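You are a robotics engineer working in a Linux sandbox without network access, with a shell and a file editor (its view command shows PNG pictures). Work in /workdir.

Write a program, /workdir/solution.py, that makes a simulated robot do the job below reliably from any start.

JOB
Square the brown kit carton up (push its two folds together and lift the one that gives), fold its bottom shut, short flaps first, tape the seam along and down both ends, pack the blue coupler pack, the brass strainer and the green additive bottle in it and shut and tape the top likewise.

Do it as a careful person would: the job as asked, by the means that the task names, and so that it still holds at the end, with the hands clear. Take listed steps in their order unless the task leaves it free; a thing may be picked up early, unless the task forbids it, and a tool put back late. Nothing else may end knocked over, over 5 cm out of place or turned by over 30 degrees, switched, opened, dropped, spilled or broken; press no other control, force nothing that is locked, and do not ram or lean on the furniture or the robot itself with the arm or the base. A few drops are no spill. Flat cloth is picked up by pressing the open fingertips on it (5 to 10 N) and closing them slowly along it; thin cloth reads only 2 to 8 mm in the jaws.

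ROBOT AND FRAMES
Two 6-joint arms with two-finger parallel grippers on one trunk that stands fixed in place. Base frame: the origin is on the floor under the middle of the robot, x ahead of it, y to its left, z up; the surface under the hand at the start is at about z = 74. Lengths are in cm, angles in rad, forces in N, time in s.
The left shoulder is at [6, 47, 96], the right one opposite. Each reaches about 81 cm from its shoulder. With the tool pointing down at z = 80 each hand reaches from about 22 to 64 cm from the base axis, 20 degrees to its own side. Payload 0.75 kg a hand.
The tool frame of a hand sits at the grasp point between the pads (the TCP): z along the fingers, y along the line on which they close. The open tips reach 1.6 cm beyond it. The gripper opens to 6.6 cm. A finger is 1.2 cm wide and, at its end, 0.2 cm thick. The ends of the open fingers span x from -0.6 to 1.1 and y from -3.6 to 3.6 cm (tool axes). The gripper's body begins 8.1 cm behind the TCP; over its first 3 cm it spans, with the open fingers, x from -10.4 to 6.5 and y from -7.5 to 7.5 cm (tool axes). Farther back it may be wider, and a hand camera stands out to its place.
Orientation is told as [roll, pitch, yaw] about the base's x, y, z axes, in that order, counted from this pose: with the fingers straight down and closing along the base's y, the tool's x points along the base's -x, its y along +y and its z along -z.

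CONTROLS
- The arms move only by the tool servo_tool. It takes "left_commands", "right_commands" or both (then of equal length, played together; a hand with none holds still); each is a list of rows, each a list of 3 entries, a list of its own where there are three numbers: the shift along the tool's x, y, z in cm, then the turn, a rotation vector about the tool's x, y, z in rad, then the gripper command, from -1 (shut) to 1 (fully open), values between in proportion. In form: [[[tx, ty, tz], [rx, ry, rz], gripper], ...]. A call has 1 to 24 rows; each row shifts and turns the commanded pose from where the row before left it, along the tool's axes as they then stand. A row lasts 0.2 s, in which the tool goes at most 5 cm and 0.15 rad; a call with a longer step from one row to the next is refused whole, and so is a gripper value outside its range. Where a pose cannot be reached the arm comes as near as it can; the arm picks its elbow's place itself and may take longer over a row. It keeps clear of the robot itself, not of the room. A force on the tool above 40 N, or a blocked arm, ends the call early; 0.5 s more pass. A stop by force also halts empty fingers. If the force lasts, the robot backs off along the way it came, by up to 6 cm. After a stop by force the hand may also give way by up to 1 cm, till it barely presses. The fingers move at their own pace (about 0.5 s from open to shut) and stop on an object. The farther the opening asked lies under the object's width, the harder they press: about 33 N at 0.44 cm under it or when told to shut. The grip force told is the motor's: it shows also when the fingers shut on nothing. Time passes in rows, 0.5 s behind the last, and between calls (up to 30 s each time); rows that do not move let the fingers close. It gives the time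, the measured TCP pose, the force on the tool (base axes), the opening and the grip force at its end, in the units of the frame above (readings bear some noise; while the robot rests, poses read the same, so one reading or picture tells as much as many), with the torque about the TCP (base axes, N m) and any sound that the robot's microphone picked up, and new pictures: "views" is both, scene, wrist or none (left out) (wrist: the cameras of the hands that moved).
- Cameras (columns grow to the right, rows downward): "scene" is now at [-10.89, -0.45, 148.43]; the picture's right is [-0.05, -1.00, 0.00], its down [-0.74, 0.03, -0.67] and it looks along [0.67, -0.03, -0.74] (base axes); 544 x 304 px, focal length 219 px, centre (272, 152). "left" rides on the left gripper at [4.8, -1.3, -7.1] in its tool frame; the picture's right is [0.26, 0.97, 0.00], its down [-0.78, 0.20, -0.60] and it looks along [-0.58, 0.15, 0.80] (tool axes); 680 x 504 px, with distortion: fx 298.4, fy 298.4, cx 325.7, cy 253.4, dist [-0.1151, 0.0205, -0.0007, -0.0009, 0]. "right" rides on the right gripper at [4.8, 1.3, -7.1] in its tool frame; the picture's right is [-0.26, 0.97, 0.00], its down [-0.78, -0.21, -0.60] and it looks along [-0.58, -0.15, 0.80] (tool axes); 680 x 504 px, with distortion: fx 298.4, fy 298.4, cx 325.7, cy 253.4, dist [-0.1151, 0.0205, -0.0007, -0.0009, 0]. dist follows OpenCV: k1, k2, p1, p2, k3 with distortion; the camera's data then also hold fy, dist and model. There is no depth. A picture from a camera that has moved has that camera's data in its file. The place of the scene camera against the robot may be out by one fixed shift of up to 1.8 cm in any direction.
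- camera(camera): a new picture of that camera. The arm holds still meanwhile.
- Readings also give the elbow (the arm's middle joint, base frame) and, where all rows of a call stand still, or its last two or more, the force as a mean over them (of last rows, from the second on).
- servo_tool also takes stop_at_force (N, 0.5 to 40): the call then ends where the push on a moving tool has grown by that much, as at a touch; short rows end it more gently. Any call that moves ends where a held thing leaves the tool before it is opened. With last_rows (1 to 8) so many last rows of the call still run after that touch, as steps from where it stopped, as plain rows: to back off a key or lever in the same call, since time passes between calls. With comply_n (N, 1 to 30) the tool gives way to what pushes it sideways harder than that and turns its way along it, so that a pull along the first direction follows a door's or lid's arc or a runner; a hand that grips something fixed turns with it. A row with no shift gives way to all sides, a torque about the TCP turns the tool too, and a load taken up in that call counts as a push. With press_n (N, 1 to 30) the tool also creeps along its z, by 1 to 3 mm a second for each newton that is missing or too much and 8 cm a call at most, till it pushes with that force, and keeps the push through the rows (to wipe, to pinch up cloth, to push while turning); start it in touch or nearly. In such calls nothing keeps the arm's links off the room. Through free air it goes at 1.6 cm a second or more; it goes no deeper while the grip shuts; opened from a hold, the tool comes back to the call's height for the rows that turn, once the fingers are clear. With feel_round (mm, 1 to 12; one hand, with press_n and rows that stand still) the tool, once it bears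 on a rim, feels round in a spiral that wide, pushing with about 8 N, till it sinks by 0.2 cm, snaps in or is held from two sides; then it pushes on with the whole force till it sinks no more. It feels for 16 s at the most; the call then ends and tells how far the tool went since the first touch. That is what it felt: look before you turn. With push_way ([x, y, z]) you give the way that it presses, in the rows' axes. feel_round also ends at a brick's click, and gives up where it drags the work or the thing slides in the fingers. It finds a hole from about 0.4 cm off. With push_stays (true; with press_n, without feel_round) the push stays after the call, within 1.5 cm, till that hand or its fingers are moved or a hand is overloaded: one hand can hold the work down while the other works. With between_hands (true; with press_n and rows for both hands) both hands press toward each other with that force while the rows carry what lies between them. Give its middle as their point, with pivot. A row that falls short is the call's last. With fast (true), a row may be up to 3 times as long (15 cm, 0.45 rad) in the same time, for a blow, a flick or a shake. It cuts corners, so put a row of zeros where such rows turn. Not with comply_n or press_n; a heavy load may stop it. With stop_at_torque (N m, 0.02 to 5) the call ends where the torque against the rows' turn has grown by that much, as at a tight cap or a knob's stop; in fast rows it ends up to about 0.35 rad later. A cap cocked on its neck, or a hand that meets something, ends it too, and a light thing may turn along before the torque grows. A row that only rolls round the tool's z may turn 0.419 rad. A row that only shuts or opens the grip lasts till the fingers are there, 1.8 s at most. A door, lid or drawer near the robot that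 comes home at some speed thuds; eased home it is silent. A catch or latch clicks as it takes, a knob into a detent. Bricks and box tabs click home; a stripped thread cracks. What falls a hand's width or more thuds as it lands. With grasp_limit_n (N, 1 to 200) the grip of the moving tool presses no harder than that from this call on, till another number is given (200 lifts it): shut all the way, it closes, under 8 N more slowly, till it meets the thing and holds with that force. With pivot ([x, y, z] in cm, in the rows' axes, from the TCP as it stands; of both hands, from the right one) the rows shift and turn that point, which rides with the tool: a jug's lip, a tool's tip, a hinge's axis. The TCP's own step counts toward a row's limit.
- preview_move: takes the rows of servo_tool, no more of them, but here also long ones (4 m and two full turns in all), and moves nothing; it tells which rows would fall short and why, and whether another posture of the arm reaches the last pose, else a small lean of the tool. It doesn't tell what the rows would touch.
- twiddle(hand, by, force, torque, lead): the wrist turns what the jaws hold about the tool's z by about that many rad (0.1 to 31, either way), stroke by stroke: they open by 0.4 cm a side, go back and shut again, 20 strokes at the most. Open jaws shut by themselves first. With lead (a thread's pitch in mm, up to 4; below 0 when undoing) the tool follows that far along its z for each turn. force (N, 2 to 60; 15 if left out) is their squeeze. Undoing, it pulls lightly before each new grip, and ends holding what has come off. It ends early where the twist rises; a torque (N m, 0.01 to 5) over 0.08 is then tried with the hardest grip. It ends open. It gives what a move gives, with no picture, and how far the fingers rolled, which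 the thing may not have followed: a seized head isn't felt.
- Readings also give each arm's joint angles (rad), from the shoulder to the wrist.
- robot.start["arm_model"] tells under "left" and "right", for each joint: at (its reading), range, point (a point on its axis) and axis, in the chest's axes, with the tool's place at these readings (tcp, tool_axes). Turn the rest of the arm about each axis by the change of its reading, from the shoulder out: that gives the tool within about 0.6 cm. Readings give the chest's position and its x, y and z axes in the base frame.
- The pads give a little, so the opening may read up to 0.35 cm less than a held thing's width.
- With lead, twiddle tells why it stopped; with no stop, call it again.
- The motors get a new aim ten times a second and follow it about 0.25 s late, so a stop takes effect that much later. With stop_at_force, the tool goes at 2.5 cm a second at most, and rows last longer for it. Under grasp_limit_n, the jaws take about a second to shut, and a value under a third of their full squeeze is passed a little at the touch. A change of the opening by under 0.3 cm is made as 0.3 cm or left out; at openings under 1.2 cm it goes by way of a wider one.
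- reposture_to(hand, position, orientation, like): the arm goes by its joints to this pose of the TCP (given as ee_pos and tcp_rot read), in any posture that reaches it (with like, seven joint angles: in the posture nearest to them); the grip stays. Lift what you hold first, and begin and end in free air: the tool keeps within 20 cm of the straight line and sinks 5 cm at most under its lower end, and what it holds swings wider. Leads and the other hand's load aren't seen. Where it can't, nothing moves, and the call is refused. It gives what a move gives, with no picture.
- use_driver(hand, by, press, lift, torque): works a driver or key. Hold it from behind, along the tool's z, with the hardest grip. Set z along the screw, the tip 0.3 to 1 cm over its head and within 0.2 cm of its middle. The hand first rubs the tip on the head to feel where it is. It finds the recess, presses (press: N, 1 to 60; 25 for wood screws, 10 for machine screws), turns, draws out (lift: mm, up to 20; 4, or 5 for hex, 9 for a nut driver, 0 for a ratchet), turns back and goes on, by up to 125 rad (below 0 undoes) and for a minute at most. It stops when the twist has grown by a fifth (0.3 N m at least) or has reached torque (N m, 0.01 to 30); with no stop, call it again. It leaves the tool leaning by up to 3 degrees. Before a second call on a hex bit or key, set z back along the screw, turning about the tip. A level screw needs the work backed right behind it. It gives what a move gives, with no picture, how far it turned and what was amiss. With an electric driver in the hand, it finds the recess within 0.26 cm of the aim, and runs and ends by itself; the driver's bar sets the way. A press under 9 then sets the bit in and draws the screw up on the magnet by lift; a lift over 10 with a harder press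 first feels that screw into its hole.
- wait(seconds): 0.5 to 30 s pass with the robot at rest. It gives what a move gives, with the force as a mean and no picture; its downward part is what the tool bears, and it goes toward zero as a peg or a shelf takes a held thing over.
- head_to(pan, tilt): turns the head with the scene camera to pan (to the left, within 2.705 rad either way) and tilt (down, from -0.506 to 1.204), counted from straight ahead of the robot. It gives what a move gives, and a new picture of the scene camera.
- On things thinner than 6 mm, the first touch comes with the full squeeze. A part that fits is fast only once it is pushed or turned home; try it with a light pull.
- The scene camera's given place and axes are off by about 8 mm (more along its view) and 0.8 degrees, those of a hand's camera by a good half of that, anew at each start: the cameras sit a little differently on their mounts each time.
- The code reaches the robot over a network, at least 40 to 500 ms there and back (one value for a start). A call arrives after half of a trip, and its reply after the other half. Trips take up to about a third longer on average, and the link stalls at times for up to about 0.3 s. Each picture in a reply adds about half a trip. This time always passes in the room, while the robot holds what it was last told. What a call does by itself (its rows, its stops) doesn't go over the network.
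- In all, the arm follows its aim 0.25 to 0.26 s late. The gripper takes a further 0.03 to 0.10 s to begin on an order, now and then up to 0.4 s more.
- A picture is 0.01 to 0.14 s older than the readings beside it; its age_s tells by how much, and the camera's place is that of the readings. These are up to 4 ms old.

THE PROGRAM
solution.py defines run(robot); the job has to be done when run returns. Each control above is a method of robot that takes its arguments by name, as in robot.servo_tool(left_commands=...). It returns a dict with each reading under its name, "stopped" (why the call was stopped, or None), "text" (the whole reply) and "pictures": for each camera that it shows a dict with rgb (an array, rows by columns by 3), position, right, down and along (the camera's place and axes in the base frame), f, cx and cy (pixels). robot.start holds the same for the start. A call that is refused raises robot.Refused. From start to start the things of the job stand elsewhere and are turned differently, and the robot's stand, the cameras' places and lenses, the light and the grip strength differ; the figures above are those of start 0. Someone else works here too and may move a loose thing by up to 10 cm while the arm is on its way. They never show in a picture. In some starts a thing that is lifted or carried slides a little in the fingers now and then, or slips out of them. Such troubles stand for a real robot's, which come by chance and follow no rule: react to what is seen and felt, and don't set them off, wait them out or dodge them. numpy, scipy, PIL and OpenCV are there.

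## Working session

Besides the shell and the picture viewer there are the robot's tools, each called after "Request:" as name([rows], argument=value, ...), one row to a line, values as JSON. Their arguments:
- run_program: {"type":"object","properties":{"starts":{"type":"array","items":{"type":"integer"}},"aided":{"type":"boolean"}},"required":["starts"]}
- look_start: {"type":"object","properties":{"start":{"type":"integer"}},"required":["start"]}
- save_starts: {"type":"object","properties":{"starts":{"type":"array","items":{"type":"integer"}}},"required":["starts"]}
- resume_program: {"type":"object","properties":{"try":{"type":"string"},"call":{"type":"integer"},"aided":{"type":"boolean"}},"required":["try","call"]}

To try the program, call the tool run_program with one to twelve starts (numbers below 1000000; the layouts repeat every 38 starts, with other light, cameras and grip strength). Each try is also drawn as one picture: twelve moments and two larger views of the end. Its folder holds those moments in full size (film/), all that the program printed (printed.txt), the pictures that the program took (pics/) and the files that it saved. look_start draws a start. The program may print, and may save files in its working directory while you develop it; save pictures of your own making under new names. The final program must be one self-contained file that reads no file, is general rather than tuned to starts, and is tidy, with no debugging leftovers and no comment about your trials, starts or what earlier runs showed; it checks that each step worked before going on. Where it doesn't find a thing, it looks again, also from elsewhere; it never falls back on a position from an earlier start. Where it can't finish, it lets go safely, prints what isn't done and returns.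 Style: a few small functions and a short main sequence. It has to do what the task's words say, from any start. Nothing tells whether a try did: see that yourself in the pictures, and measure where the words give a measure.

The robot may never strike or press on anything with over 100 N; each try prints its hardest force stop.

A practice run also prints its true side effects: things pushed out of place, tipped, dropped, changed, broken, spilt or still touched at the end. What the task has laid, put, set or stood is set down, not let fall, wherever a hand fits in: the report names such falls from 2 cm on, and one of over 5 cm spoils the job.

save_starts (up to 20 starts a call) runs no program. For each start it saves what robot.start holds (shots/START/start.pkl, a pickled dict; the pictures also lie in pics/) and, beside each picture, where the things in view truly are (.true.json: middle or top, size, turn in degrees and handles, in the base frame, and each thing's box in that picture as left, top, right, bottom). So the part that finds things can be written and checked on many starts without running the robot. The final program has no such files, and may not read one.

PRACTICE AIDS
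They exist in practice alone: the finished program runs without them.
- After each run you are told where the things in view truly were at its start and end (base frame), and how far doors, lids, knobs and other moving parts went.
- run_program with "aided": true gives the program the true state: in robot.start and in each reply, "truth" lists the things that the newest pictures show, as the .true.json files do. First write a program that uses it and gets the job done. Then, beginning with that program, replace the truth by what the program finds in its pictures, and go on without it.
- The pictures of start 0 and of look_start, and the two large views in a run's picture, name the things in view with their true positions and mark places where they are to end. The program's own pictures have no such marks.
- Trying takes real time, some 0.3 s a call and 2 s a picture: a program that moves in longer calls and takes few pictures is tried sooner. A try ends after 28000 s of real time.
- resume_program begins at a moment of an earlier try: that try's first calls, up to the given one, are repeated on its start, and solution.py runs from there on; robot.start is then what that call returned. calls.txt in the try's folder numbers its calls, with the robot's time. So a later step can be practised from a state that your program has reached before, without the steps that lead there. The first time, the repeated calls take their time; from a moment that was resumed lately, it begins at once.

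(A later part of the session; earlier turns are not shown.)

View /workdir/runs/094_start280/film.png

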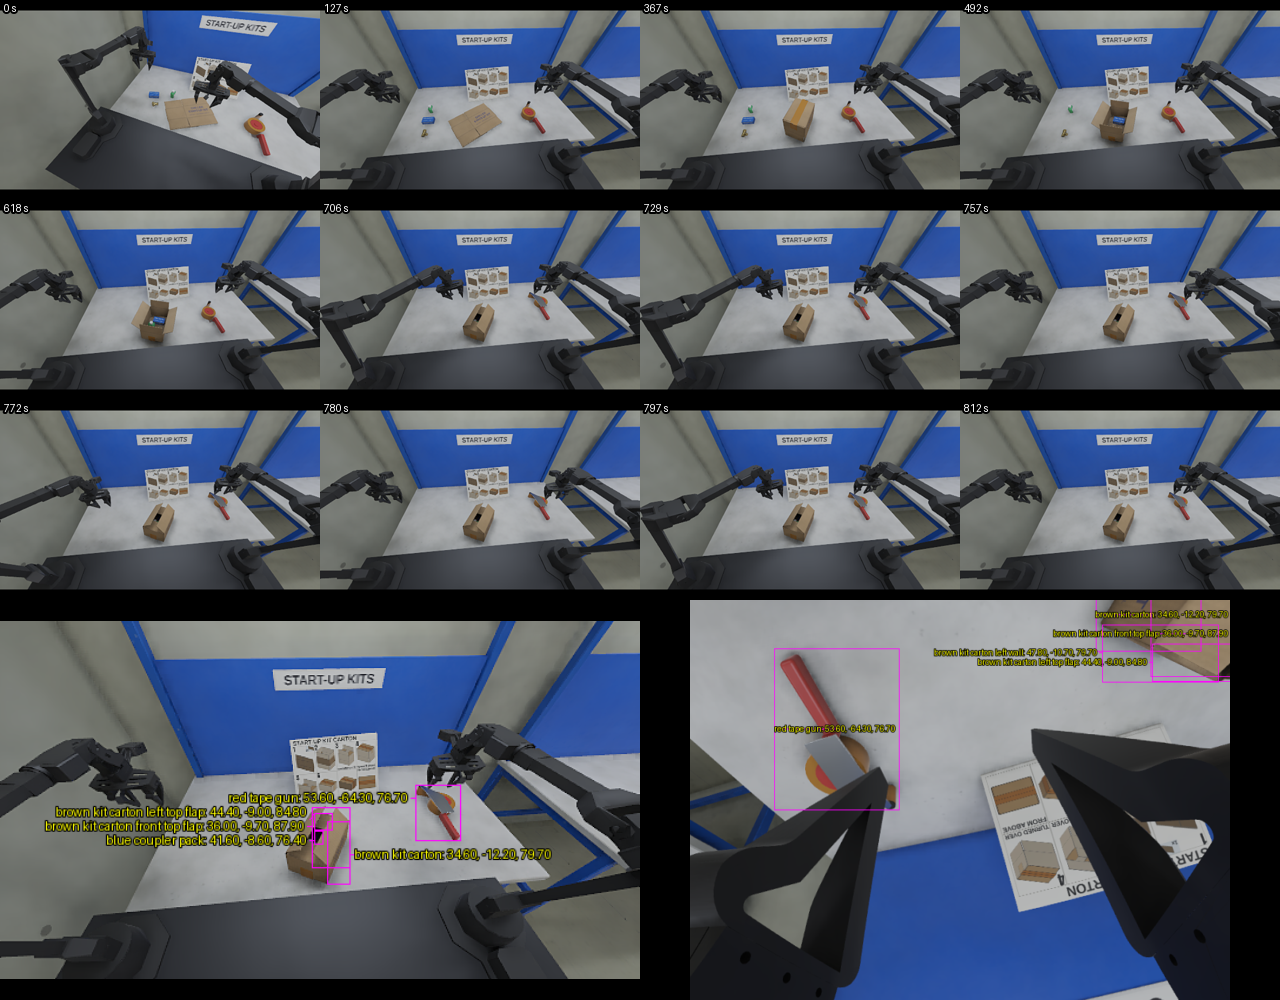

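```bash
cd /workdir && sed -n 1120,1668p solution.py
```

```text
        return prod(hand, F, 11 + slid + radius * np.cos(a), 0.3 + radius * np.sin(a), lean)
    z = np.interp(angle, [45, 70, 105], [0, 1.05, 3.75])
    u = np.interp(angle, [10, 50], [-10.8, -11.4]) + slid + z / np.tan(a)
    return prod(hand, F, u, 0.45 + z, np.interp(angle, [10, 60, 105], [36, 38, 63]))


def catch_folds(rig, angle):
    """Set the hands to the folds of a carton that stands partly open; gives the frame that it has slid from."""
    back = frame(-np.interp(angle, [50, 110], [0, 8]) * X)
    F = approach(rig, lambda h, F: [frame([0, 4 * SIDE[h], 7]) @ at_fold(h, F @ back, angle)]) @ back
    rig.move(speed=6, **both(lambda h: [frame(gap * SIDE[h] * Y) @ at_fold(h, F, angle) for gap in (2, 0)]))
    return F


def raise_walls(rig, F, start):
    """Swing the end walls up from an angle in degrees, and on past square so that they spring back to it."""
    for end, force in ((14, 20), (25, 12), (40, 6), (60, 3), (110, 0.5)):
        if end > start:
            angles, start = np.linspace(start, end, 6)[1:], end
            rig.move(speed=5, push=inward(F, force), **both(lambda h: [at_fold(h, F, a) for a in angles]))
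            if end < 100 and (rig.lag('right') - rig.lag('left')) @ F[:3, 0] > 1.5:
                raise Stuck('the fold does not give')
    rig.move(left=[prod('left', F, -16, 8, 63), prod('left', F, -22, 16, 45)], push=inward(F, 0))
    rig.move(speed=5, rest=3, push=inward(F, 0), right=[at_fold('right', F, a) for a in (120, 130, 140, 149)])
    rig.move(speed=7, right=[at_fold('right', F @ frame(np.interp(a, [50, 110], [8, 0]) * X), a, 15.4 if a > 60 else 20)
                             for a in range(140, 59, -10)])
    rig.move(right=prod('right', F, 31, 18, 45))
    rig.carton = place_of(F @ frame(8 * X))


def square_up(rig):
    angle = np.degrees(rig.carton[3]) if rig.shape else 0
    if angle < 12:
        lay_ready(rig)
    rig.grip.update(left=-1, right=-1)
    if angle < 73:
        raise_walls(rig, break_open(rig) if angle < 12 else catch_folds(rig, angle), max(angle, 7))
    see(rig, (tube, [FLAT]), (tube, [1.45]), bend=0.3)
    if abs(rig.carton[3] - QUARTER) > 0.3:
        raise Stuck('the carton does not stay square')


def carry_between(rig, clasp, way, force, speed):
    """Press both hands on opposite walls, take the carton along a way of frames, and let go."""
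    def push(T, force):
        return both(lambda h: force * clasp(h, T, 0)[:3, 2])
    rig.move(speed=9, **both(lambda h: [clasp(h, way[0], 3), clasp(h, way[0], 0)]))
    rig.move(speed=0.3, push=push(way[0], force), **both(lambda h: clasp(h, way[0], -0.1)))
    for T in way[1:]:
        rig.move(speed=speed, push=push(T, force), **both(lambda h: clasp(h, T, -0.1)))
    rig.move(speed=4, push=push(T, 0), **both(lambda h: clasp(h, T, 1.5)))
    rig.move(**both(lambda h: [frame(2 * Z) @ clasp(h, T, 4), frame((TABLE + 25 - T[2, 3]) * Z) @ clasp(h, T, 6)]))


def stand_up(rig):
    """Lift the squared carton by its end walls and stand it bottom up."""
    def clasp(hand, T, gap):
        return T @ tips([-SIDE[hand] * (11.36 + gap), -1.3, 0], SIDE[hand] * X, -Z)

    def way():
        start = lying(*rig.carton)
        turning = [frame(np.r_[start[:2, 3], TABLE + z], start[:3, :3] @ turn(X, -QUARTER * share))
                   for share, z in ((0, 13), (0.1, 16.5), (0.3, 17.5), (0.5, 18), (0.75, 17.5), (1, 15))]
        end = on_table(*goal) @ frame(15 * Z, turn(X, np.pi))
        return [start] + turning + [blend(turning[-1], end, 0.5), end, frame(-1.8 * Z) @ end]
    if rig.shape is upended:
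        return
    if rig.carton[3] < QUARTER - 0.3:
        square_up(rig)
    goal = (40.5, -7, -1.08)
    rig.grip.update(left=1, right=1)
    approach(rig, lambda h, _: [frame(6 * Z) @ clasp(h, way()[0], 5)] + [clasp(h, T, 0) for T in way()])
    carry_between(rig, clasp, way(), 9.5, 8)
    rig.carton = np.array(goal)
    see(rig, (upended, OPEN))


def fold_short(rig):
    """Fold both short flaps in, pinch their creases so that they stay, and slide the carton to where it is taped."""
    def straddle(hand, U, x, z, lean=0.0):
        s = -SIDE[hand]
        return eased(hand, U @ tips([s * x, 0, HINGE[rig.shape] + z], [-s * lean, 0, -1], -s * Y), 59.5)
    rig.grip.update(left=1, right=1)
    goal = on_table(*SEAM)
    U = approach(rig, lambda h, U: [straddle(h, U, 18, 9, 0.2), straddle(h, U, 11, 0), straddle(h, goal, 11, 0)])
    rig.move(speed=10, **both(lambda h: straddle(h, U, 17.5, 4.8, 0.2)))
    rig.move(speed=5, **both(lambda h: [straddle(h, U, 13, 4.6, 0.2), straddle(h, U, 10.6, 3, 0.15)]))
    for force in (4, 7, 10):
        down = both(lambda h: [straddle(h, U, 10.3, 0, 0.05), straddle(h, U, 11, -1.9)])
        rig.move(speed=5, rest=1, push=both(lambda h: -force * Z), **down)
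        rig.jaws(left=1.15, right=1.15)
        if all(rig.width(h) < 1.75 and rig.tip(h)[2] < TABLE + HINGE[rig.shape] - 1.2 for h in SIDE):
            break
        rig.jaws(left=6.6, right=6.6)
    else:
        raise Stuck('the short flaps do not fold in')
    rig.push = both(lambda h: 0 * Z)
    for share, z in ((0.1, -1.5), (0.4, -1.5), (0.7, -1.5), (1, -1.5), (1, -1.9)):
        rig.move(tries=6, speed=8, **both(lambda h: straddle(h, blend(U, goal, share), 11, z)))
    rig.jaws(left=6.6, right=6.6)
    rig.move(speed=10, **both(lambda h: [straddle(h, goal, 10.5, 2), straddle(h, goal, 11, 10)]))
    rig.carton[:3], rig.carton[3::2] = SEAM, QUARTER


def fold_long(rig):
    """Fold both long flaps shut and leave the left hand holding them down."""
    def behind(hand, U, angle, out=0.0):
        s, a = SIDE[hand], np.radians(angle)
        lean = np.radians(np.interp(angle, [-55, 0, 90], [82, 55, 45 - 9 * s]))
        radius = 5.9 if hand == 'left' else np.interp(angle, [35, 80, 90], [6.2, 5.9, 5.3])
        tip = [-3.5, s * (7.68 + out), HINGE[rig.shape] + 0.35] + turn(X, s * a) @ [0, s * 0.5, radius]
        return U @ tips(tip, [0, -s * np.sin(lean), -np.cos(lean)], -Z)
    first = min(np.degrees(rig.carton[4::2].min()), 0) - 12
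    rig.grip.update(left=1, right=1)
    U = approach(rig, lambda h, U: [frame(4 * Z) @ behind(h, U, first, 4), behind(h, U, 90)])
    if astray(rig):
        raise Stuck('the carton is not where it can be taped')
    rig.move(speed=9, **both(lambda h: [behind(h, U, first, 3)] + [behind(h, U, a) for a in np.linspace(first, -3, 4)]))
    for angles in ((10, 20, 35), (50, 70, 80, 90)):
        push = both(lambda h: -4 * SIDE[h] * U[:3, :3] @ turn(X, SIDE[h] * np.radians(angles[-1]))[:, 1])
        rig.move(speed=4, push=push, **both(lambda h: [behind(h, U, a) for a in angles]))
        if min(rig.lag(h) @ unit(push[h]) for h in SIDE) < -1.2:
            raise Stuck('the long flaps do not fold in')
    pivot = carry(U, [-0.2, 1.78, HINGE[rig.shape] + 0.5])
    swing = [frame(pivot, turn(Z, yaw) @ turn(U[:3, 1], rock)) @ frame(-pivot) @ behind('left', U, 90)
             for yaw, rock in ((0, 0.15), (0.55, 0.15), (0.55, 0))]
    rig.move(speed=4, rest=1, left=swing)
    rig.move(left=swing[-1], push={'left': -13 * Z})
    rig.move(right=[frame(2 * Z) @ behind('right', U, 90), frame(8 * Z) @ behind('right', U, 90, 12)], push={'right': 0 * Z})
    see(rig, (rig.shape, SHUT))
    if astray(rig) or rig.lag('left')[2] < -0.8:
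        raise Stuck('the long flaps slipped from under the hands')


def carry_by_sides(rig, way):
    """Take the standing carton by its long walls along a way that is reckoned from its frame."""
    def clasp(hand, T, gap):
        return T @ tips([0, SIDE[hand] * (7.86 + gap), -1.6], -SIDE[hand] * Y, Z + SIDE[hand] * X)
    rig.grip.update(left=1, right=1)
    U = approach(rig, lambda h, U: [frame(6 * Z) @ clasp(h, way(U)[0], 5)] + [clasp(h, T, 0) for T in way(U)])
    carry_between(rig, clasp, way(U), 10, 6)


def bring_back(rig):
    """Lift the carton back to where it is taped."""
    middle = frame(13.15 * Z) if rig.shape is upended else frame(5.8 * Z, turn(Y, np.pi))
    carry_by_sides(rig, lambda U: [blend(U, on_table(*SEAM), share) @ frame(z * Z) @ middle
                                   for share, z in ((0, 0), (0, 2), (1, 2), (1, 0))])
    rig.carton[:3] = SEAM


def turn_over(rig):
    """Lift the carton and stand it on its taped bottom."""
    def way(U):
        return [blend(U, on_table(*FILL), share) @ frame([2.5 * np.sin(np.pi * share), 0, z], turn(Y, np.pi * share))
                for share, z in zip(shares, heights)]
    shares = (0, 0, 0.1, 0.25, 0.4, 0.55, 0.7, 0.85, 1, 1)
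    heights = (13.15, 15, 17.5, 19, 19, 16, 14.5, 12.5, 8, 5.8)
    if rig.shape is not upright:
        carry_by_sides(rig, way)
        rig.carton = np.array(FILL)
        see(rig, (upright, OPEN))


def spread_flaps(rig):
    """Bend the long top flaps outward so that a hand fits into the carton."""
    def over(hand, U, y, z, lean=33):
        s = SIDE[hand]
        return U @ tips([0, s * y, HINGE[upright] + 0.4 + z], [0, -s * np.tan(np.radians(lean)), -1], [0, s, -1])

    def on_flap(hand, U, angle):
        _, y, z = turn(X, -np.radians(angle)) @ [0, -0.6, 5]
        return over(hand, U, 7.68 + y, z, max(12 + angle / 2, 33))
    U = approach(rig, lambda h, U: [over(h, U, 13, 12), over(h, U, 5.8, 9), on_flap(h, U, 100)])
    rig.move(speed=8, **both(lambda h: [over(h, U, 5.8, 9), over(h, U, 5.8, 6), over(h, U, 8.5, 5)]))
    rig.move(speed=6, rest=1, **both(lambda h: [on_flap(h, U, a) for a in (50, 65, 85, 104)]))
    rig.move(speed=9, **both(lambda h: [on_flap(h, U, 75), on_flap(h, U, 45), over(h, U, 8, 7), over(h, U, 14, 14)]))
    see(rig, (upright, SPREAD), bend=0.3)
    if rig.carton[4::2].max() > -0.6:
        raise Stuck('the top flaps do not stay spread')


def slide_back(rig):
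    """Take the open carton by its short flaps and slide it back to where it is filled."""
    def pinch(hand, U, z):
        s = -SIDE[hand]
        return eased(hand, U @ tips([s * 11.18, 0, HINGE[upright] + z], -Z, -s * Y))
    rig.grip.update(left=1, right=1)
    goal = on_table(*FILL)
    U = approach(rig, lambda h, U: [pinch(h, U, 14), pinch(h, U, 4.5), pinch(h, goal, 4.5)])
    rig.move(speed=7, rest=1, **both(lambda h: [pinch(h, U, z) for z in (9, 4.5)]))
    rig.jaws(force=13, left=0, right=0)
    rig.move(speed=6, rest=1, **both(lambda h: [pinch(h, blend(U, goal, share), 4.5) for share in (0.25, 0.5, 0.75, 1)]))
    rig.jaws(left=6.6, right=6.6)
    rig.move(speed=10, **both(lambda h: [pinch(h, goal, z) for z in (9, 14)]))
    rig.carton[:3] = FILL


def unpacked(rig, U):
    """Look over the table and into the carton; gives the things that are not in it."""
    def inside(T):
        return (np.abs(carry(inv(U), T[:3, 3])) < [11, 7.5, 10]).all()
    scene = rig.look('scene')
    rig.grip['left'] = 1
    rig.travel(views='wrist', left=[gaze('left', carry(U, [1, 0.5, 33]), carry(U, 4 * X), -2.75)])
    for thing in KIT:
        seen = find_thing(rig.views()[0], thing, level=TABLE + 0.7)
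        if not (seen and inside(seen.frame)):
            seen = not inside(rig.kit[thing]) and best_sighting(rig, [scene], thing)
        if seen and seen.misfit < 0.25:
            rig.kit[thing] = seen.frame
    return [thing for thing in KIT if not inside(rig.kit[thing])]


def pack(rig):
    """Set the three things into the carton, the tall one in the middle where the short flaps pass it."""
    for _ in range(6):
        rig.travel(left=REST, right=REST)
        U = see(rig, bend=0.1)
        if astray(rig, FILL):
            slide_back(rig)
            continue
        waiting = unpacked(rig, U)
        if not waiting:
            return
        thing = waiting[0]
        point, yaw, lean = BOTTLE_LYING if thing is BOTTLE and rig.kit[thing][2, 2] < 0.8 else PACKING[thing]
        walls = [(T @ frame(-2 * Y), half + [0.5, 3.1 if half[0] < 9 else 2, 0])
                 for k, (T, half) in enumerate(zip(*upright(rig.carton))) if k % 3 != 1]
        spots = [(0.6 * abs(off) + 0.2 * np.linalg.norm(shift),
                  U @ frame(point + shift, turn(Y, lean) @ turn(Z, yaw + half + off)))
                 for half in (0, np.pi) for off in (0, QUARTER) for shift in block((-0.6, 0, 0.6), (-0.7, 0, 0.7), [0])]
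        transfer(rig, thing, spots, walls)
    raise Stuck('the things do not stay in the carton')


# ---------------------------------------------------------------- taping

ROLLER = np.array([13.75, -5.1, 0])
HUB = np.array([3.3, 0.85, 2.3])
RED_EDGES = np.array([[x, y, 1.4 * s, 0, 0, s] for x in np.linspace(-14.5, -11, 4) for y, s in ((-2.5, -1), (-0.9, 1))]
                     + [[-15.2, -0.8, z, -0.8, 0.6, 0] for z in (-0.6, 0, 0.6)]
                     + [[3.3 + 3.6 * c, 0.85 + 3.6 * s, 2.65, 1.8 * c, 1.8 * s, 0] for c, s in COMPASS.T[::2]])
TAPE_EDGES = np.array([[x, 12.7 - 1.127 * x, 2.4 * s, 0, 0, s] for x in (12, 13, 14, 14.8) for s in (-1, 1)])


def handle(tilt=0.68, twist=0.0):
    """The tool frame on the tape gun's handle, in the gun's frame."""
    return frame([-4.9, -1.65, -0.9], turn(X, twist)) @ tool(0, [np.sin(tilt), 0, -np.cos(tilt)], -Y)


def over_gun(rig, G):
    """Joint vector over a gun that lies at G, and the grasp on it, twisted a little where the wrist is at its end."""
    for twist in (0, 0.03, -0.03, 0.06, -0.06, 0.1, -0.1):
        way = [frame(7.5 * Z) @ G @ handle(0.86, twist), G @ handle(twist=twist)]
        joints = np.array([rig.solve('right', T, (postures('right', T) or [REST])[0]) for T in way])
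        if np.abs(joints[:, 3]).max() < 3.02 and np.ptp(joints[:, 3]) < 1.5:
            return joints[0], way[1]
    raise Stuck('the tape gun lies out of reach')


def hold(rig, H):
    """Note how the right hand holds the gun: its tool frame in the gun's frame, or None."""
    rig.held = H
    rig.load['right'] = [] if H is None else [(carry(inv(H), [3.3, 0, 0]), 4.2 * Z)]
    rig.point['right'] = TIP if H is None else carry(inv(H), ROLLER)
    rig.hull['right'] = HULL if H is None else np.vstack([HULL, carry(inv(H), block((-15.5, 4, 15.5), (-6.3, 4), (-3, 3)))])


def take_gun(rig, G):
    """Grasp the gun that lies near G by its handle, once the hand's camera sees it where it is aimed at."""
    rig.grip['right'] = 1
    for _ in range(4):
        rig.travel(views='wrist', right=over_gun(rig, G)[0])
        seen, before = find_thing(rig.views()[0], GUN) or find_thing(rig.look('scene'), GUN), G
        if not seen:
            raise Stuck('the tape gun is not in its place')
        G = seen.frame
        if np.abs((G - before)[:2] * [8, 8, 8, 1]).max() < 1.5:
            break
    above, grasp = over_gun(rig, G)
    rig.move(speed=8, rest=1, right=[above, grasp])
    rig.trim('right')
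    rig.jaws(right=3.4)
    rig.jaws(right=0)
    if not 1.6 < rig.width('right') < 2.8:
        raise Stuck('the tape gun was not grasped')
    hold(rig, handle())
    rig.move(speed=6, right=above)


def put_gun_back(rig):
    above, grasp = over_gun(rig, rig.home)
    rig.travel(speed=14, right=above)
    rig.move(speed=6, rest=1, right=frame(0.2 * Z) @ grasp)
    hold(rig, None)
    rig.jaws(right=6.6)
    rig.move(speed=12, right=above)


def tidy_gun(rig):
    """See that the gun lies where it was found; if not, slide it there by its hub and swing its handle round."""
    for _ in range(9):
        rig.travel(left=REST, right=REST)
        G = search(rig, GUN)
        hub, way, yaw = carry(G, HUB), carry(rig.home - G, HUB), place_of(inv(G) @ rig.home)[2]
        if np.linalg.norm(way) > (3 if abs(yaw) < 0.25 else 8):
            drag(rig, {'right': tips(hub, 0.47 * X - Z, -X)}, frame(way))
        elif abs(yaw) >= 0.25:
            swing = frame(hub, turn(Z, np.sign(yaw) * min(abs(yaw) + 0.15, 1))) @ frame(-hub)
            drag(rig, {'right': G @ tips([-10, -1.65, -0.5], -Z, -np.copysign(X, G[0, 0]))}, swing)
        else:
            return
    raise Stuck('the tape gun is not back in its place')


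def measure_grip(rig):
    """See from the edges of its handle, hub and tape how the upright gun sits in the hand: pitched, slid and sunk."""
    def contrast(edges, hue):
        image = view.vivid * ((view.hue + 30) % 360 < hue + 30)
        inner, outer = ((edges[:, :3] + s * edges[:, 3:]) @ guns[:, :3, :3].transpose(0, 2, 1) + guns[:, None, :3, 3]
                        for s in (-0.45, 0.45))
        return np.nan_to_num(sample(image, view.pixels(inner)) - sample(image, view.pixels(outer))).sum(1)
    view = rig.look('scene')
    slips = block(np.linspace(-0.4, 0.4, 55), np.linspace(-3, 1.5, 19), np.linspace(-1.6, 1.6, 17))
    guns = rig.pose('right') @ inv([frame([slid, 0, sunk]) @ handle(0.68 + pitch) for pitch, slid, sunk in slips])
    score = contrast(RED_EDGES, 17) + contrast(TAPE_EDGES, 50) - np.abs(slips) @ [0.7, 0.03, 0.2]
    if score.max() < 1.4:
        raise Stuck('the tape gun sits badly in the hand')
    pitch, slid, sunk = slips[score.argmax()]
    hold(rig, frame([slid * (abs(slid) > 1.1), 0, sunk]) @ handle(0.68 + pitch))


def seam(rig):
    """The frame on the middle of the seam that is up."""
    return on_table(*rig.carton[:3]) @ frame((HINGE[rig.shape] + 0.55) * Z)


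def gun_at(rig, along, z, tilt, yaw=0.0):
    """The tool frame that has the gun's roller at a place by the seam, its handle tilted ahead by so many degrees."""
    a, sag = np.radians(tilt), 0.013 * tilt - 0.15
    G = seam(rig) @ frame([along, sag, z], turn(Z, yaw)) @ tool(0, -Y, [np.cos(a), 0, np.sin(a)]) @ frame(-ROLLER)
    return eased('right', G @ rig.held, 59.8, rig.point['right'])


def roll(rig, stops, push=(0, 0, 0), speed=3.5):
    """Take the gun through its stops; gives what was heard: tape rips as it is laid and snaps as it is cut."""
    rig.move(speed=speed, rest=1, push={'right': seam(rig)[:3, :3] @ push}, right=[gun_at(rig, *stop) for stop in stops])
    return rig.heard


def feel(rig, way, level):
    """Correct how far the roller stands out of the hand: it presses one way on a face at a known level."""
    S = seam(rig)
    beyond = carry(inv(S) @ rig.pose('right'), rig.point['right']) @ way - level
    gun = inv(S) @ rig.target('right') @ inv(rig.held)
    hold(rig, frame(beyond * way @ gun[:3, :3]) @ rig.held)


def lay(rig, start, end, push, speed, rips=1):
    """Roll from one stop to the next under a push. Till the tape has been heard to rip off so many times,
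    go over that stretch again, pressing harder and a little to either side."""
    def stroke(push):
        heard = roll(rig, [start], push, speed) + roll(rig, [end], push, speed)
        if np.linalg.norm(np.cross(rig.lag('right'), seam(rig)[:3, :3] @ unit(push))) > 2:
            raise Stuck('the roller is caught')
        return heard.count('rip')
    rips -= stroke(push)
    grip, off = rig.held, -0.8 * unit(push)[[0, 2, 1]]
    for shift in (-0.9, 0.9, -1.8, 1.8, 0):
        if rips > 0:
            roll(rig, [end + off])
            hold(rig, frame(shift * Z) @ grip)
            roll(rig, [start + off])
            rips -= stroke(1.25 * push)
    return rips <= 0


def start_strip(rig):
    """Stick the tape to the far wall and roll it up onto the seam, passing the edge without pressing."""
    shown = gun_at(rig, 16, 1, 0, yaw=-0.35)
    rig.travel(speed=14, right=rig.solve('right', shown, postures('right', shown)[0]))
    measure_grip(rig)
    roll(rig, [(14.8, -5.3, -3)], speed=7)
    roll(rig, [(13.5, -5.3, -3)])
    if not lay(rig, (12.5, -4.6, -3), (12.5, -0.3, -3), -8 * X, 1.5, rips=2):
        raise Stuck('the tape does not stick to the end wall')
    roll(rig, [(13, 0.2, -3)], speed=1.5)
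    roll(rig, [(12.8, 2.7, 3), (9, 2.7, 6)])
    if not lay(rig, (8.75, 1, 8), (6.5, 1, 8), -7 * Z, 2.5):
        raise Stuck('the tape does not stick to the seam')
    feel(rig, -Z, -1.3)
    lay(rig, (6.5, 1, 8), (4, 1, 8), -7 * Z, 3)


def finish_strip(rig):
    """Roll on along the seam, pass the edge without pressing, and roll down the near wall."""
    stops = [(4, 1, 8), (-1.5, 1.1, 15), (-6.5, 1.1, 30), (-11.4, 1.1, 46)]
    for start, end in zip(stops, stops[1:]):
        lay(rig, start, end, -7 * Z, 4)
    roll(rig, [(-12.2, 1.4, 48)], speed=2)
    roll(rig, [(-14.8, 1.5, 56), (-14.8, -1.3, 68), (-14.1, -1.3, 68)], speed=4)
    roll(rig, [(-13.4, -1.2, 68)], 6 * X, 1.5)
    feel(rig, X, -12.15)
    roll(rig, [(-12.5, -1.2, 68)], 6 * X, 1.5)
    lay(rig, (-12.5, -2.3, 67), (-12.5, -5.1, 64), 6 * X, 1.5)


def cut_strip(rig):
    """Rock the gun back onto its blade, harder and harder, till the tape is heard to part."""
    for k, (z, tilt) in enumerate(((-5, 50), (-4.8, 43), (-4.5, 37), (-3.8, 37), (-3.5, 50), (-3.2, 38), (-3, 28))):
        clear = max(2.55 * np.cos(np.radians(tilt)) - np.sin(np.radians(tilt)) - 1.2, 0)
        if roll(rig, [(-12.5 - clear, z, tilt)], (5 + 0.5 * k) * X).endswith('snap'):
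            return
    raise Stuck('the tape was not cut')


def lift_gun(rig):
    """Draw the gun off the carton: out from the wall that it is at, up, and away to the right."""
    G = inv(seam(rig)) @ rig.target('right') @ inv(rig.held)
    (along, across, z), tilt = carry(G, ROLLER), np.degrees(np.arctan2(G[0, 0], -G[2, 0]))
    if abs(across) < 10:
        along = 16 * np.sign(along) if z < 0.5 else along
        roll(rig, [(along, z + 1, tilt)])
        away = gun_at(rig, along, 21.5 - HINGE[rig.shape], min(tilt, 30))
        rig.move(speed=12, right=[away, frame([3, -32, 0]) @ away])


def bear_down(rig, T):
    """Press the left hand on the long flaps at T, and follow them as far as they give."""
    for _ in range(3):
        rig.move(speed=1, rest=1, push={'left': -13 * Z}, left=T)
        if rig.lag('left')[2] > -0.12:
            break
        T = frame(max(rig.lag('left')[2], -0.4) * Z) @ T


def tape(rig):
    """Lay a strip of tape while the left hand holds the long flaps down and makes way for the gun."""
    holding = rig.target('left')
    take_gun(rig, rig.home)
    bear_down(rig, holding)
    see(rig)
    start_strip(rig)
    aside = seam(rig) @ tips([-1, 6.5, 0], [0, -0.75, -1], -Z)
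    rig.move(speed=7, push={'left': 0 * Z}, left=[frame(2 * Z) @ rig.target('left'), frame(2 * Z) @ aside, aside])
    rig.move(rest=1, push={'left': -18 * Z}, left=aside)
    finish_strip(rig)
    cut_strip(rig)
    lift_gun(rig)
    rig.move(speed=3, push={'left': 0 * Z}, left=frame(Z) @ aside)
    rig.move(left=[frame(3 * Z) @ aside, frame([0, 8, 8]) @ aside])
    put_gun_back(rig)


def band(view, U, points):
    """How clearly the tape, which is redder than the card, shows across the seam at each of the points."""
    across = np.arange(-6.5, 6.51, 0.25)
    redness = (view.colour[..., 0] - view.colour[..., 1]) / (view.bright + 0.1)
    lines = sample(redness, view.pixels(carry(U, points[:, None] + across[:, None] * Y)))
    windows = np.abs(across - across[18:-18, None]) < 2.4
    return (lines @ (windows / windows.sum(1)[:, None] - ~windows / (~windows).sum(1)[:, None]).T).max(1)


def taped(rig):
    """See whether the tape covers the seam and runs down both end walls, with no gap."""
    rig.travel(left=REST, right=REST)
    see(rig, bend=0.1)
    S, scene, tail = seam(rig), rig.look('scene'), block([11.4], [0], (-1.5, -3, -4.7))
    top, near = band(scene, S, block(np.linspace(-10.2, 10.2, 12), [0], [0])), band(scene, S, tail * [-1, 1, 1])
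    rig.travel(views='wrist', right=[gaze('right', carry(S, [22, -12, 15]), carry(S, [11, 0, -3]), 2.0)])
    far = band(rig.views()[0], S, tail * [1, 1, 0.9])
    rig.travel(right=REST)
    return all(shown.min() > max(0.03, even * shown.max()) for shown, even in ((top, 0.35), (near, 0.72), (far, 0.45)))


def shut(rig):
    """Fold the end of the carton that is up, short flaps first, and tape it."""
    tidy_gun(rig)
    long_flaps = rig.carton[4::2]
    if long_flaps.min() > 1.4 and taped(rig):
        return
    if long_flaps.max() < 0.35:
        fold_short(rig)
    elif astray(rig):
        bring_back(rig)
    fold_long(rig)
    tape(rig)
    tidy_gun(rig)
    if not taped(rig):
        raise Stuck('the tape does not cover the seam and both ends')


# ---------------------------------------------------------------- the job

STEPS = (('finding the carton', calibrate, ()),
         ('making room for the carton', make_room, ()),
         ('squaring it up', square_up, (tube,)),
         ('standing it bottom up', stand_up, (tube, upended)),
         ('shutting and taping its bottom', shut, (upended,)),
         ('turning it over', turn_over, (upended, upright)),
         ('spreading its top flaps', spread_flaps, (upright,)),
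         ('packing the three things', pack, (upright,)),
         ('shutting and taping its top', shut, (upright,)))


def let_go(rig):
    """Lay down what the hands hold, draw them back and take them out of the way."""
    rig.anchor(*SIDE)
    careful = suppress(Stuck, rig.robot.Refused)
    for _ in range(3):
        with careful:
            if rig.held is not None and rig.width('right') > 1.5:
                lift_gun(rig)
                put_gun_back(rig)
    hold(rig, None)
    for hand in SIDE:
        with careful:
            if rig.grip[hand] == -1 and rig.width(hand) > 1.5:
                low = frame((TABLE + 2 - rig.target(hand)[2, 3]) * Z) @ rig.target(hand)
                rig.attempt(speed=3, stop_at_force=15, **{hand: eased(hand, low)})
        with careful:
            rig.jaws(**{hand: 6.6})
            rig.move(speed=8, **{hand: eased(hand, rig.target(hand) @ frame(-7 * Z))})
    with careful:
        rig.travel(left=REST, right=REST)


def persist(rig, step, shapes):
    """Do a step; after a failure, look at the carton anew and try again."""
    for again in range(6):
        try:
            if again and rig.shape in shapes:
                see(rig, *[(shape, angles) for shape in shapes for angles in FORMS[shape]], bend=0.2)
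            step(rig)
            return True
        except (Stuck, rig.robot.Refused) as trouble:
            print('Trouble: %s.' % trouble)
            let_go(rig)
    return False


def run(robot):
    rig = Rig(robot)
    for k, (_, step, shapes) in enumerate(STEPS):
        if not persist(rig, step, shapes):
            print('Not done: %s.' % ', '.join(name for name, _, _ in STEPS[k:]))
            return
    print('The carton is packed and taped.')
```

```bash
cd /workdir; cat mk; cat final; ls dev
```

```text
#!/usr/bin/env python3
import sys,glob,pickle,base64,py_compile,os
os.chdir('/workdir'); a=sys.argv[1:]; res='RESUME=None\n'
if a and a[0]=='-r':
    _n,_,_s=a[1].partition('.'); d=sorted(glob.glob('runs/%03d_start%s'%(int(_n),_s or '*')))[0]; n=int(a[2]); a=a[3:]
    e=[e for e in pickle.load(open(d+'/log.pkl','rb')) if e.get('n')==n][0]
    res='RESUME=%r\n'%base64.b64encode(pickle.dumps((n,e['rig']))); print('resume',d,n)
base=open('dev/BASE').read().split()
open('solution.py','w').write(''.join(open(f'dev/{f}.py').read() for f in base+a)+res+'LAST=%s\nHALT=%s\nFIX=%r\n'%(os.environ.get('LAST',12),os.environ.get('HALT',0),os.environ.get('FIX',''))+open('dev/dbg.py').read())
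py_compile.compile('solution.py',doraise=True)
if sys.argv[1:2]==['-r'] and not os.environ.get('NODRY'): sys.stdout.flush(); os.system('python3 dev/dry.py %s %s | tail -25'%tuple(sys.argv[2:4]))
#!/bin/bash
cd /workdir; (for f in $(cat dev/BASE); do cat dev/$f.py; done) > solution.py; python3 -m py_compile solution.py; wc solution.py
BASE
box.py
cal.py
calls.py
dbg.py
dry.py
e1.py
e10.py
e11.py
e12.py
e13.py
e14.py
e15.py
e16.py
e17.py
e18.py
e19.py
e2.py
e20.py
e21.py
e22.py
e23.py
e24.py
e25.py
e26.py
e27.py
e3.py
e4.py
e5.py
e6.py
e7.py
e8.py
e9.py
ed.py
ends.py
film.py
fit.py
fl.py
g0.py
gun.py
guncalls.py
job.py
kin.py
main.py
marg.py
mont.py
mot.py
notes.py
off.py
pick.py
recal.py
see.py
snaps.py
tails.py
tape.py
vis.py
```

View /workdir/runs/094_start287/film.png

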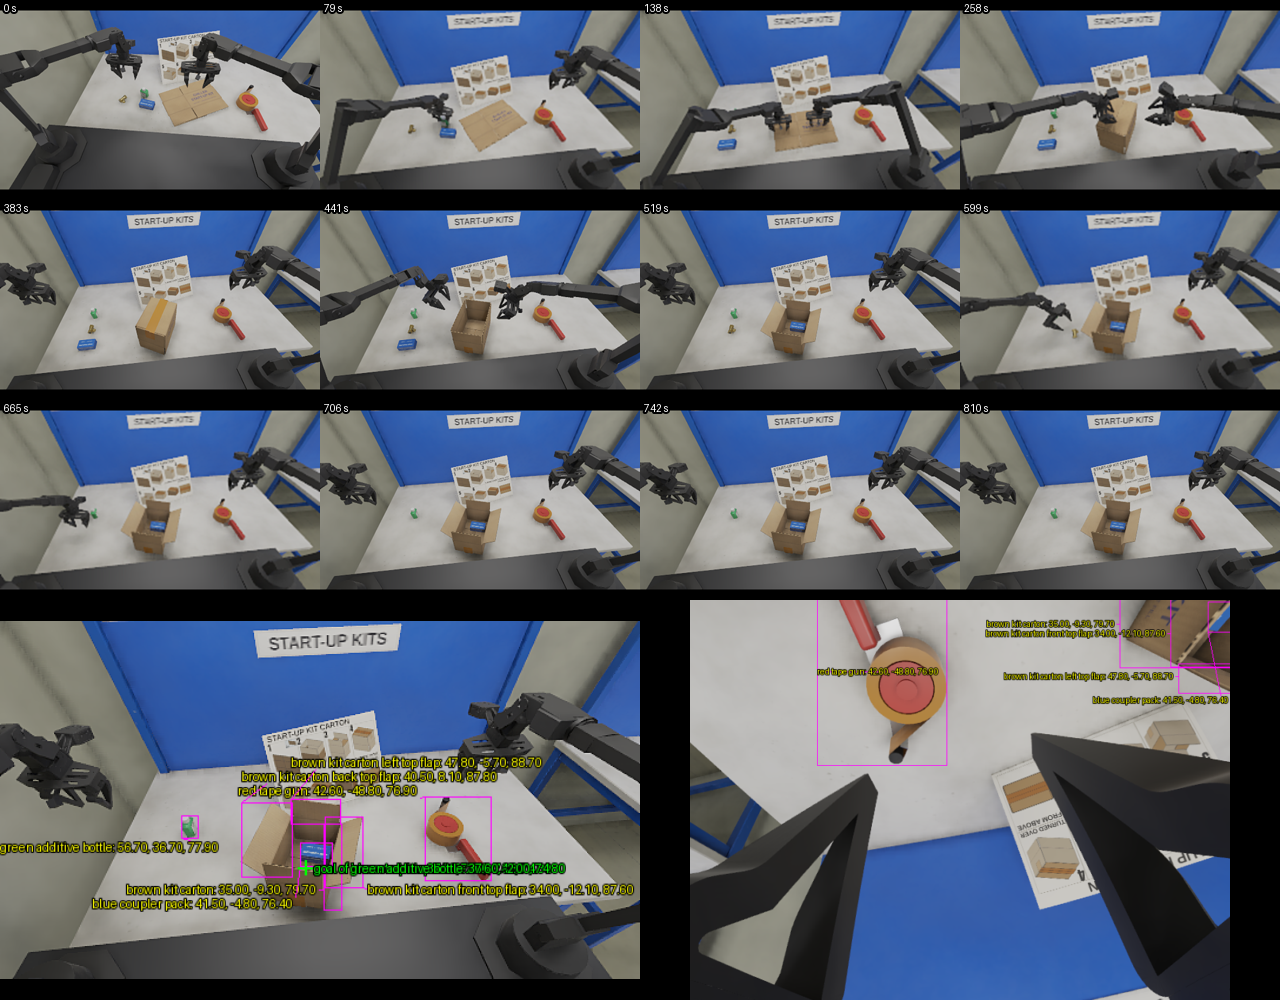

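View /workdir/runs/094_start288/film.png

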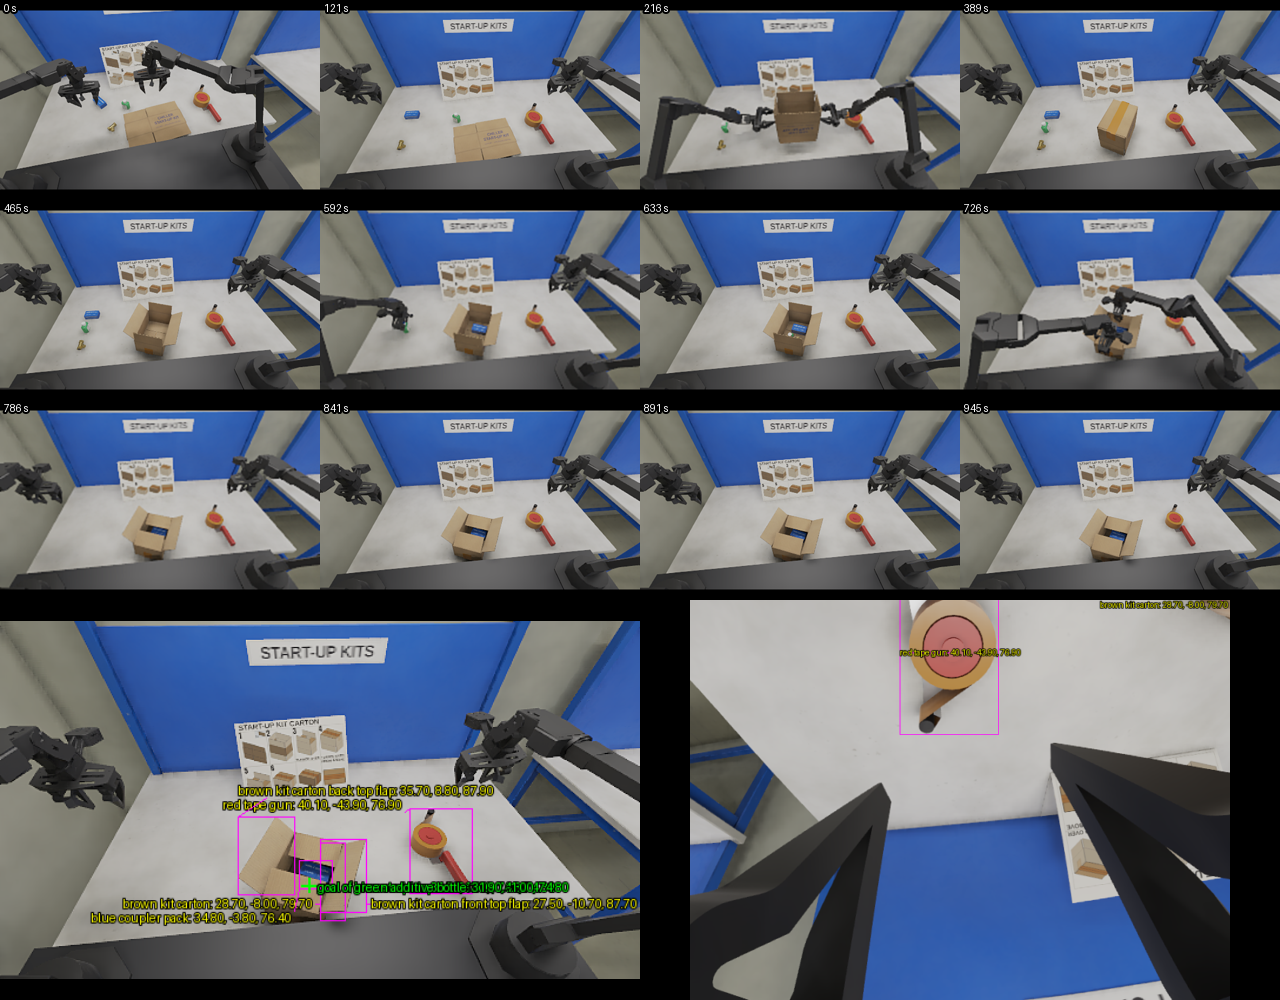

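```bash
cd /workdir; head -5 runs/094_start287/calls.txt | cut -c1-300; sed -n 325,403p runs/094_start287/calls.txt | cut -c1-200; ls runs/094_start287/pics | grep png | tail -50 | tr '\n' ' '
```

```text
1 0.8 s reposture_to
2 1.7 s reposture_to
3 4.0 s servo_tool
4 5.3 s head_to
5 10.4 s servo_tool
325 679.2 s servo_tool
326 680.6 s servo_tool
327 681.7 s servo_tool
328 683.6 s servo_tool
329 684.7 s servo_tool
330 686.0 s servo_tool
331 686.9 s servo_tool
332 688.4 s servo_tool
333 689.5 s servo_tool
334 690.4 s servo_tool
335 691.3 s reposture_to
336 692.2 s reposture_to
337 693.0 s reposture_to
338 693.9 s reposture_to
339 695.4 s servo_tool
340 697.1 s servo_tool
341 698.5 s servo_tool
342 700.3 s servo_tool
343 702.2 s servo_tool
344 702.4 s camera
345 705.5 s servo_tool
346 705.7 s camera
347 706.3 s camera
348 712.0 s servo_tool
349 714.2 s servo_tool
350 720.5 s servo_tool
351 722.6 s servo_tool
352 724.0 s servo_tool
353 725.1 s servo_tool
354 726.0 s servo_tool
355 726.9 s reposture_to
356 727.8 s reposture_to
357 728.6 s reposture_to
358 729.5 s reposture_to
359 731.0 s servo_tool
360 732.7 s servo_tool
361 734.1 s servo_tool
362 735.8 s servo_tool
363 737.8 s servo_tool
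364 737.9 s camera
365 741.2 s servo_tool
366 741.4 s camera
367 742.1 s camera
368 747.7 s servo_tool
369 750.0 s servo_tool
370 756.3 s servo_tool
371 758.4 s servo_tool
372 759.9 s servo_tool
373 760.9 s servo_tool
374 761.8 s servo_tool
375 762.7 s reposture_to
376 763.6 s reposture_to
377 764.5 s reposture_to
378 765.3 s reposture_to
379 766.8 s servo_tool
380 768.5 s servo_tool
381 770.0 s servo_tool
382 771.7 s servo_tool
383 773.6 s servo_tool
384 773.8 s camera
385 777.1 s servo_tool
386 777.3 s camera
387 777.9 s camera
388 783.6 s servo_tool
389 785.9 s servo_tool
390 792.1 s servo_tool
391 794.3 s servo_tool
392 795.8 s servo_tool
393 796.9 s servo_tool
394 798.0 s servo_tool
395 798.8 s reposture_to
396 799.7 s reposture_to
397 800.6 s reposture_to
398 801.5 s reposture_to
399 802.9 s servo_tool
400 804.6 s servo_tool
401 806.1 s servo_tool
402 807.8 s servo_tool
403 809.7 s servo_tool
156_scene.png 164_scene.png 166_right.png 174_scene.png 177_scene.png 226_scene.png 228_scene.png 229_scene.png 230_right.png 234_scene.png 249_scene.png 253_scene.png 257_scene.png 268_scene.png 270_scene.png 271_scene.png 273_left.png 274_left.png 275_left.png 280_scene.png 288_scene.png 289_scene.png 291_left.png 292_left.png 293_left.png 307_scene.png 309_scene.png 310_scene.png 312_left.png 313_left.png 314_left.png 315_left.png 316_left.png 318_left.png 322_scene.png 332_scene.png 333_scene.png 335_left.png 382_scene.png 384_scene.png 385_scene.png 387_left.png 402_scene.png 404_scene.png 405_scene.png 407_left.png 422_scene.png 424_scene.png 425_scene.png 427_left.png 
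```

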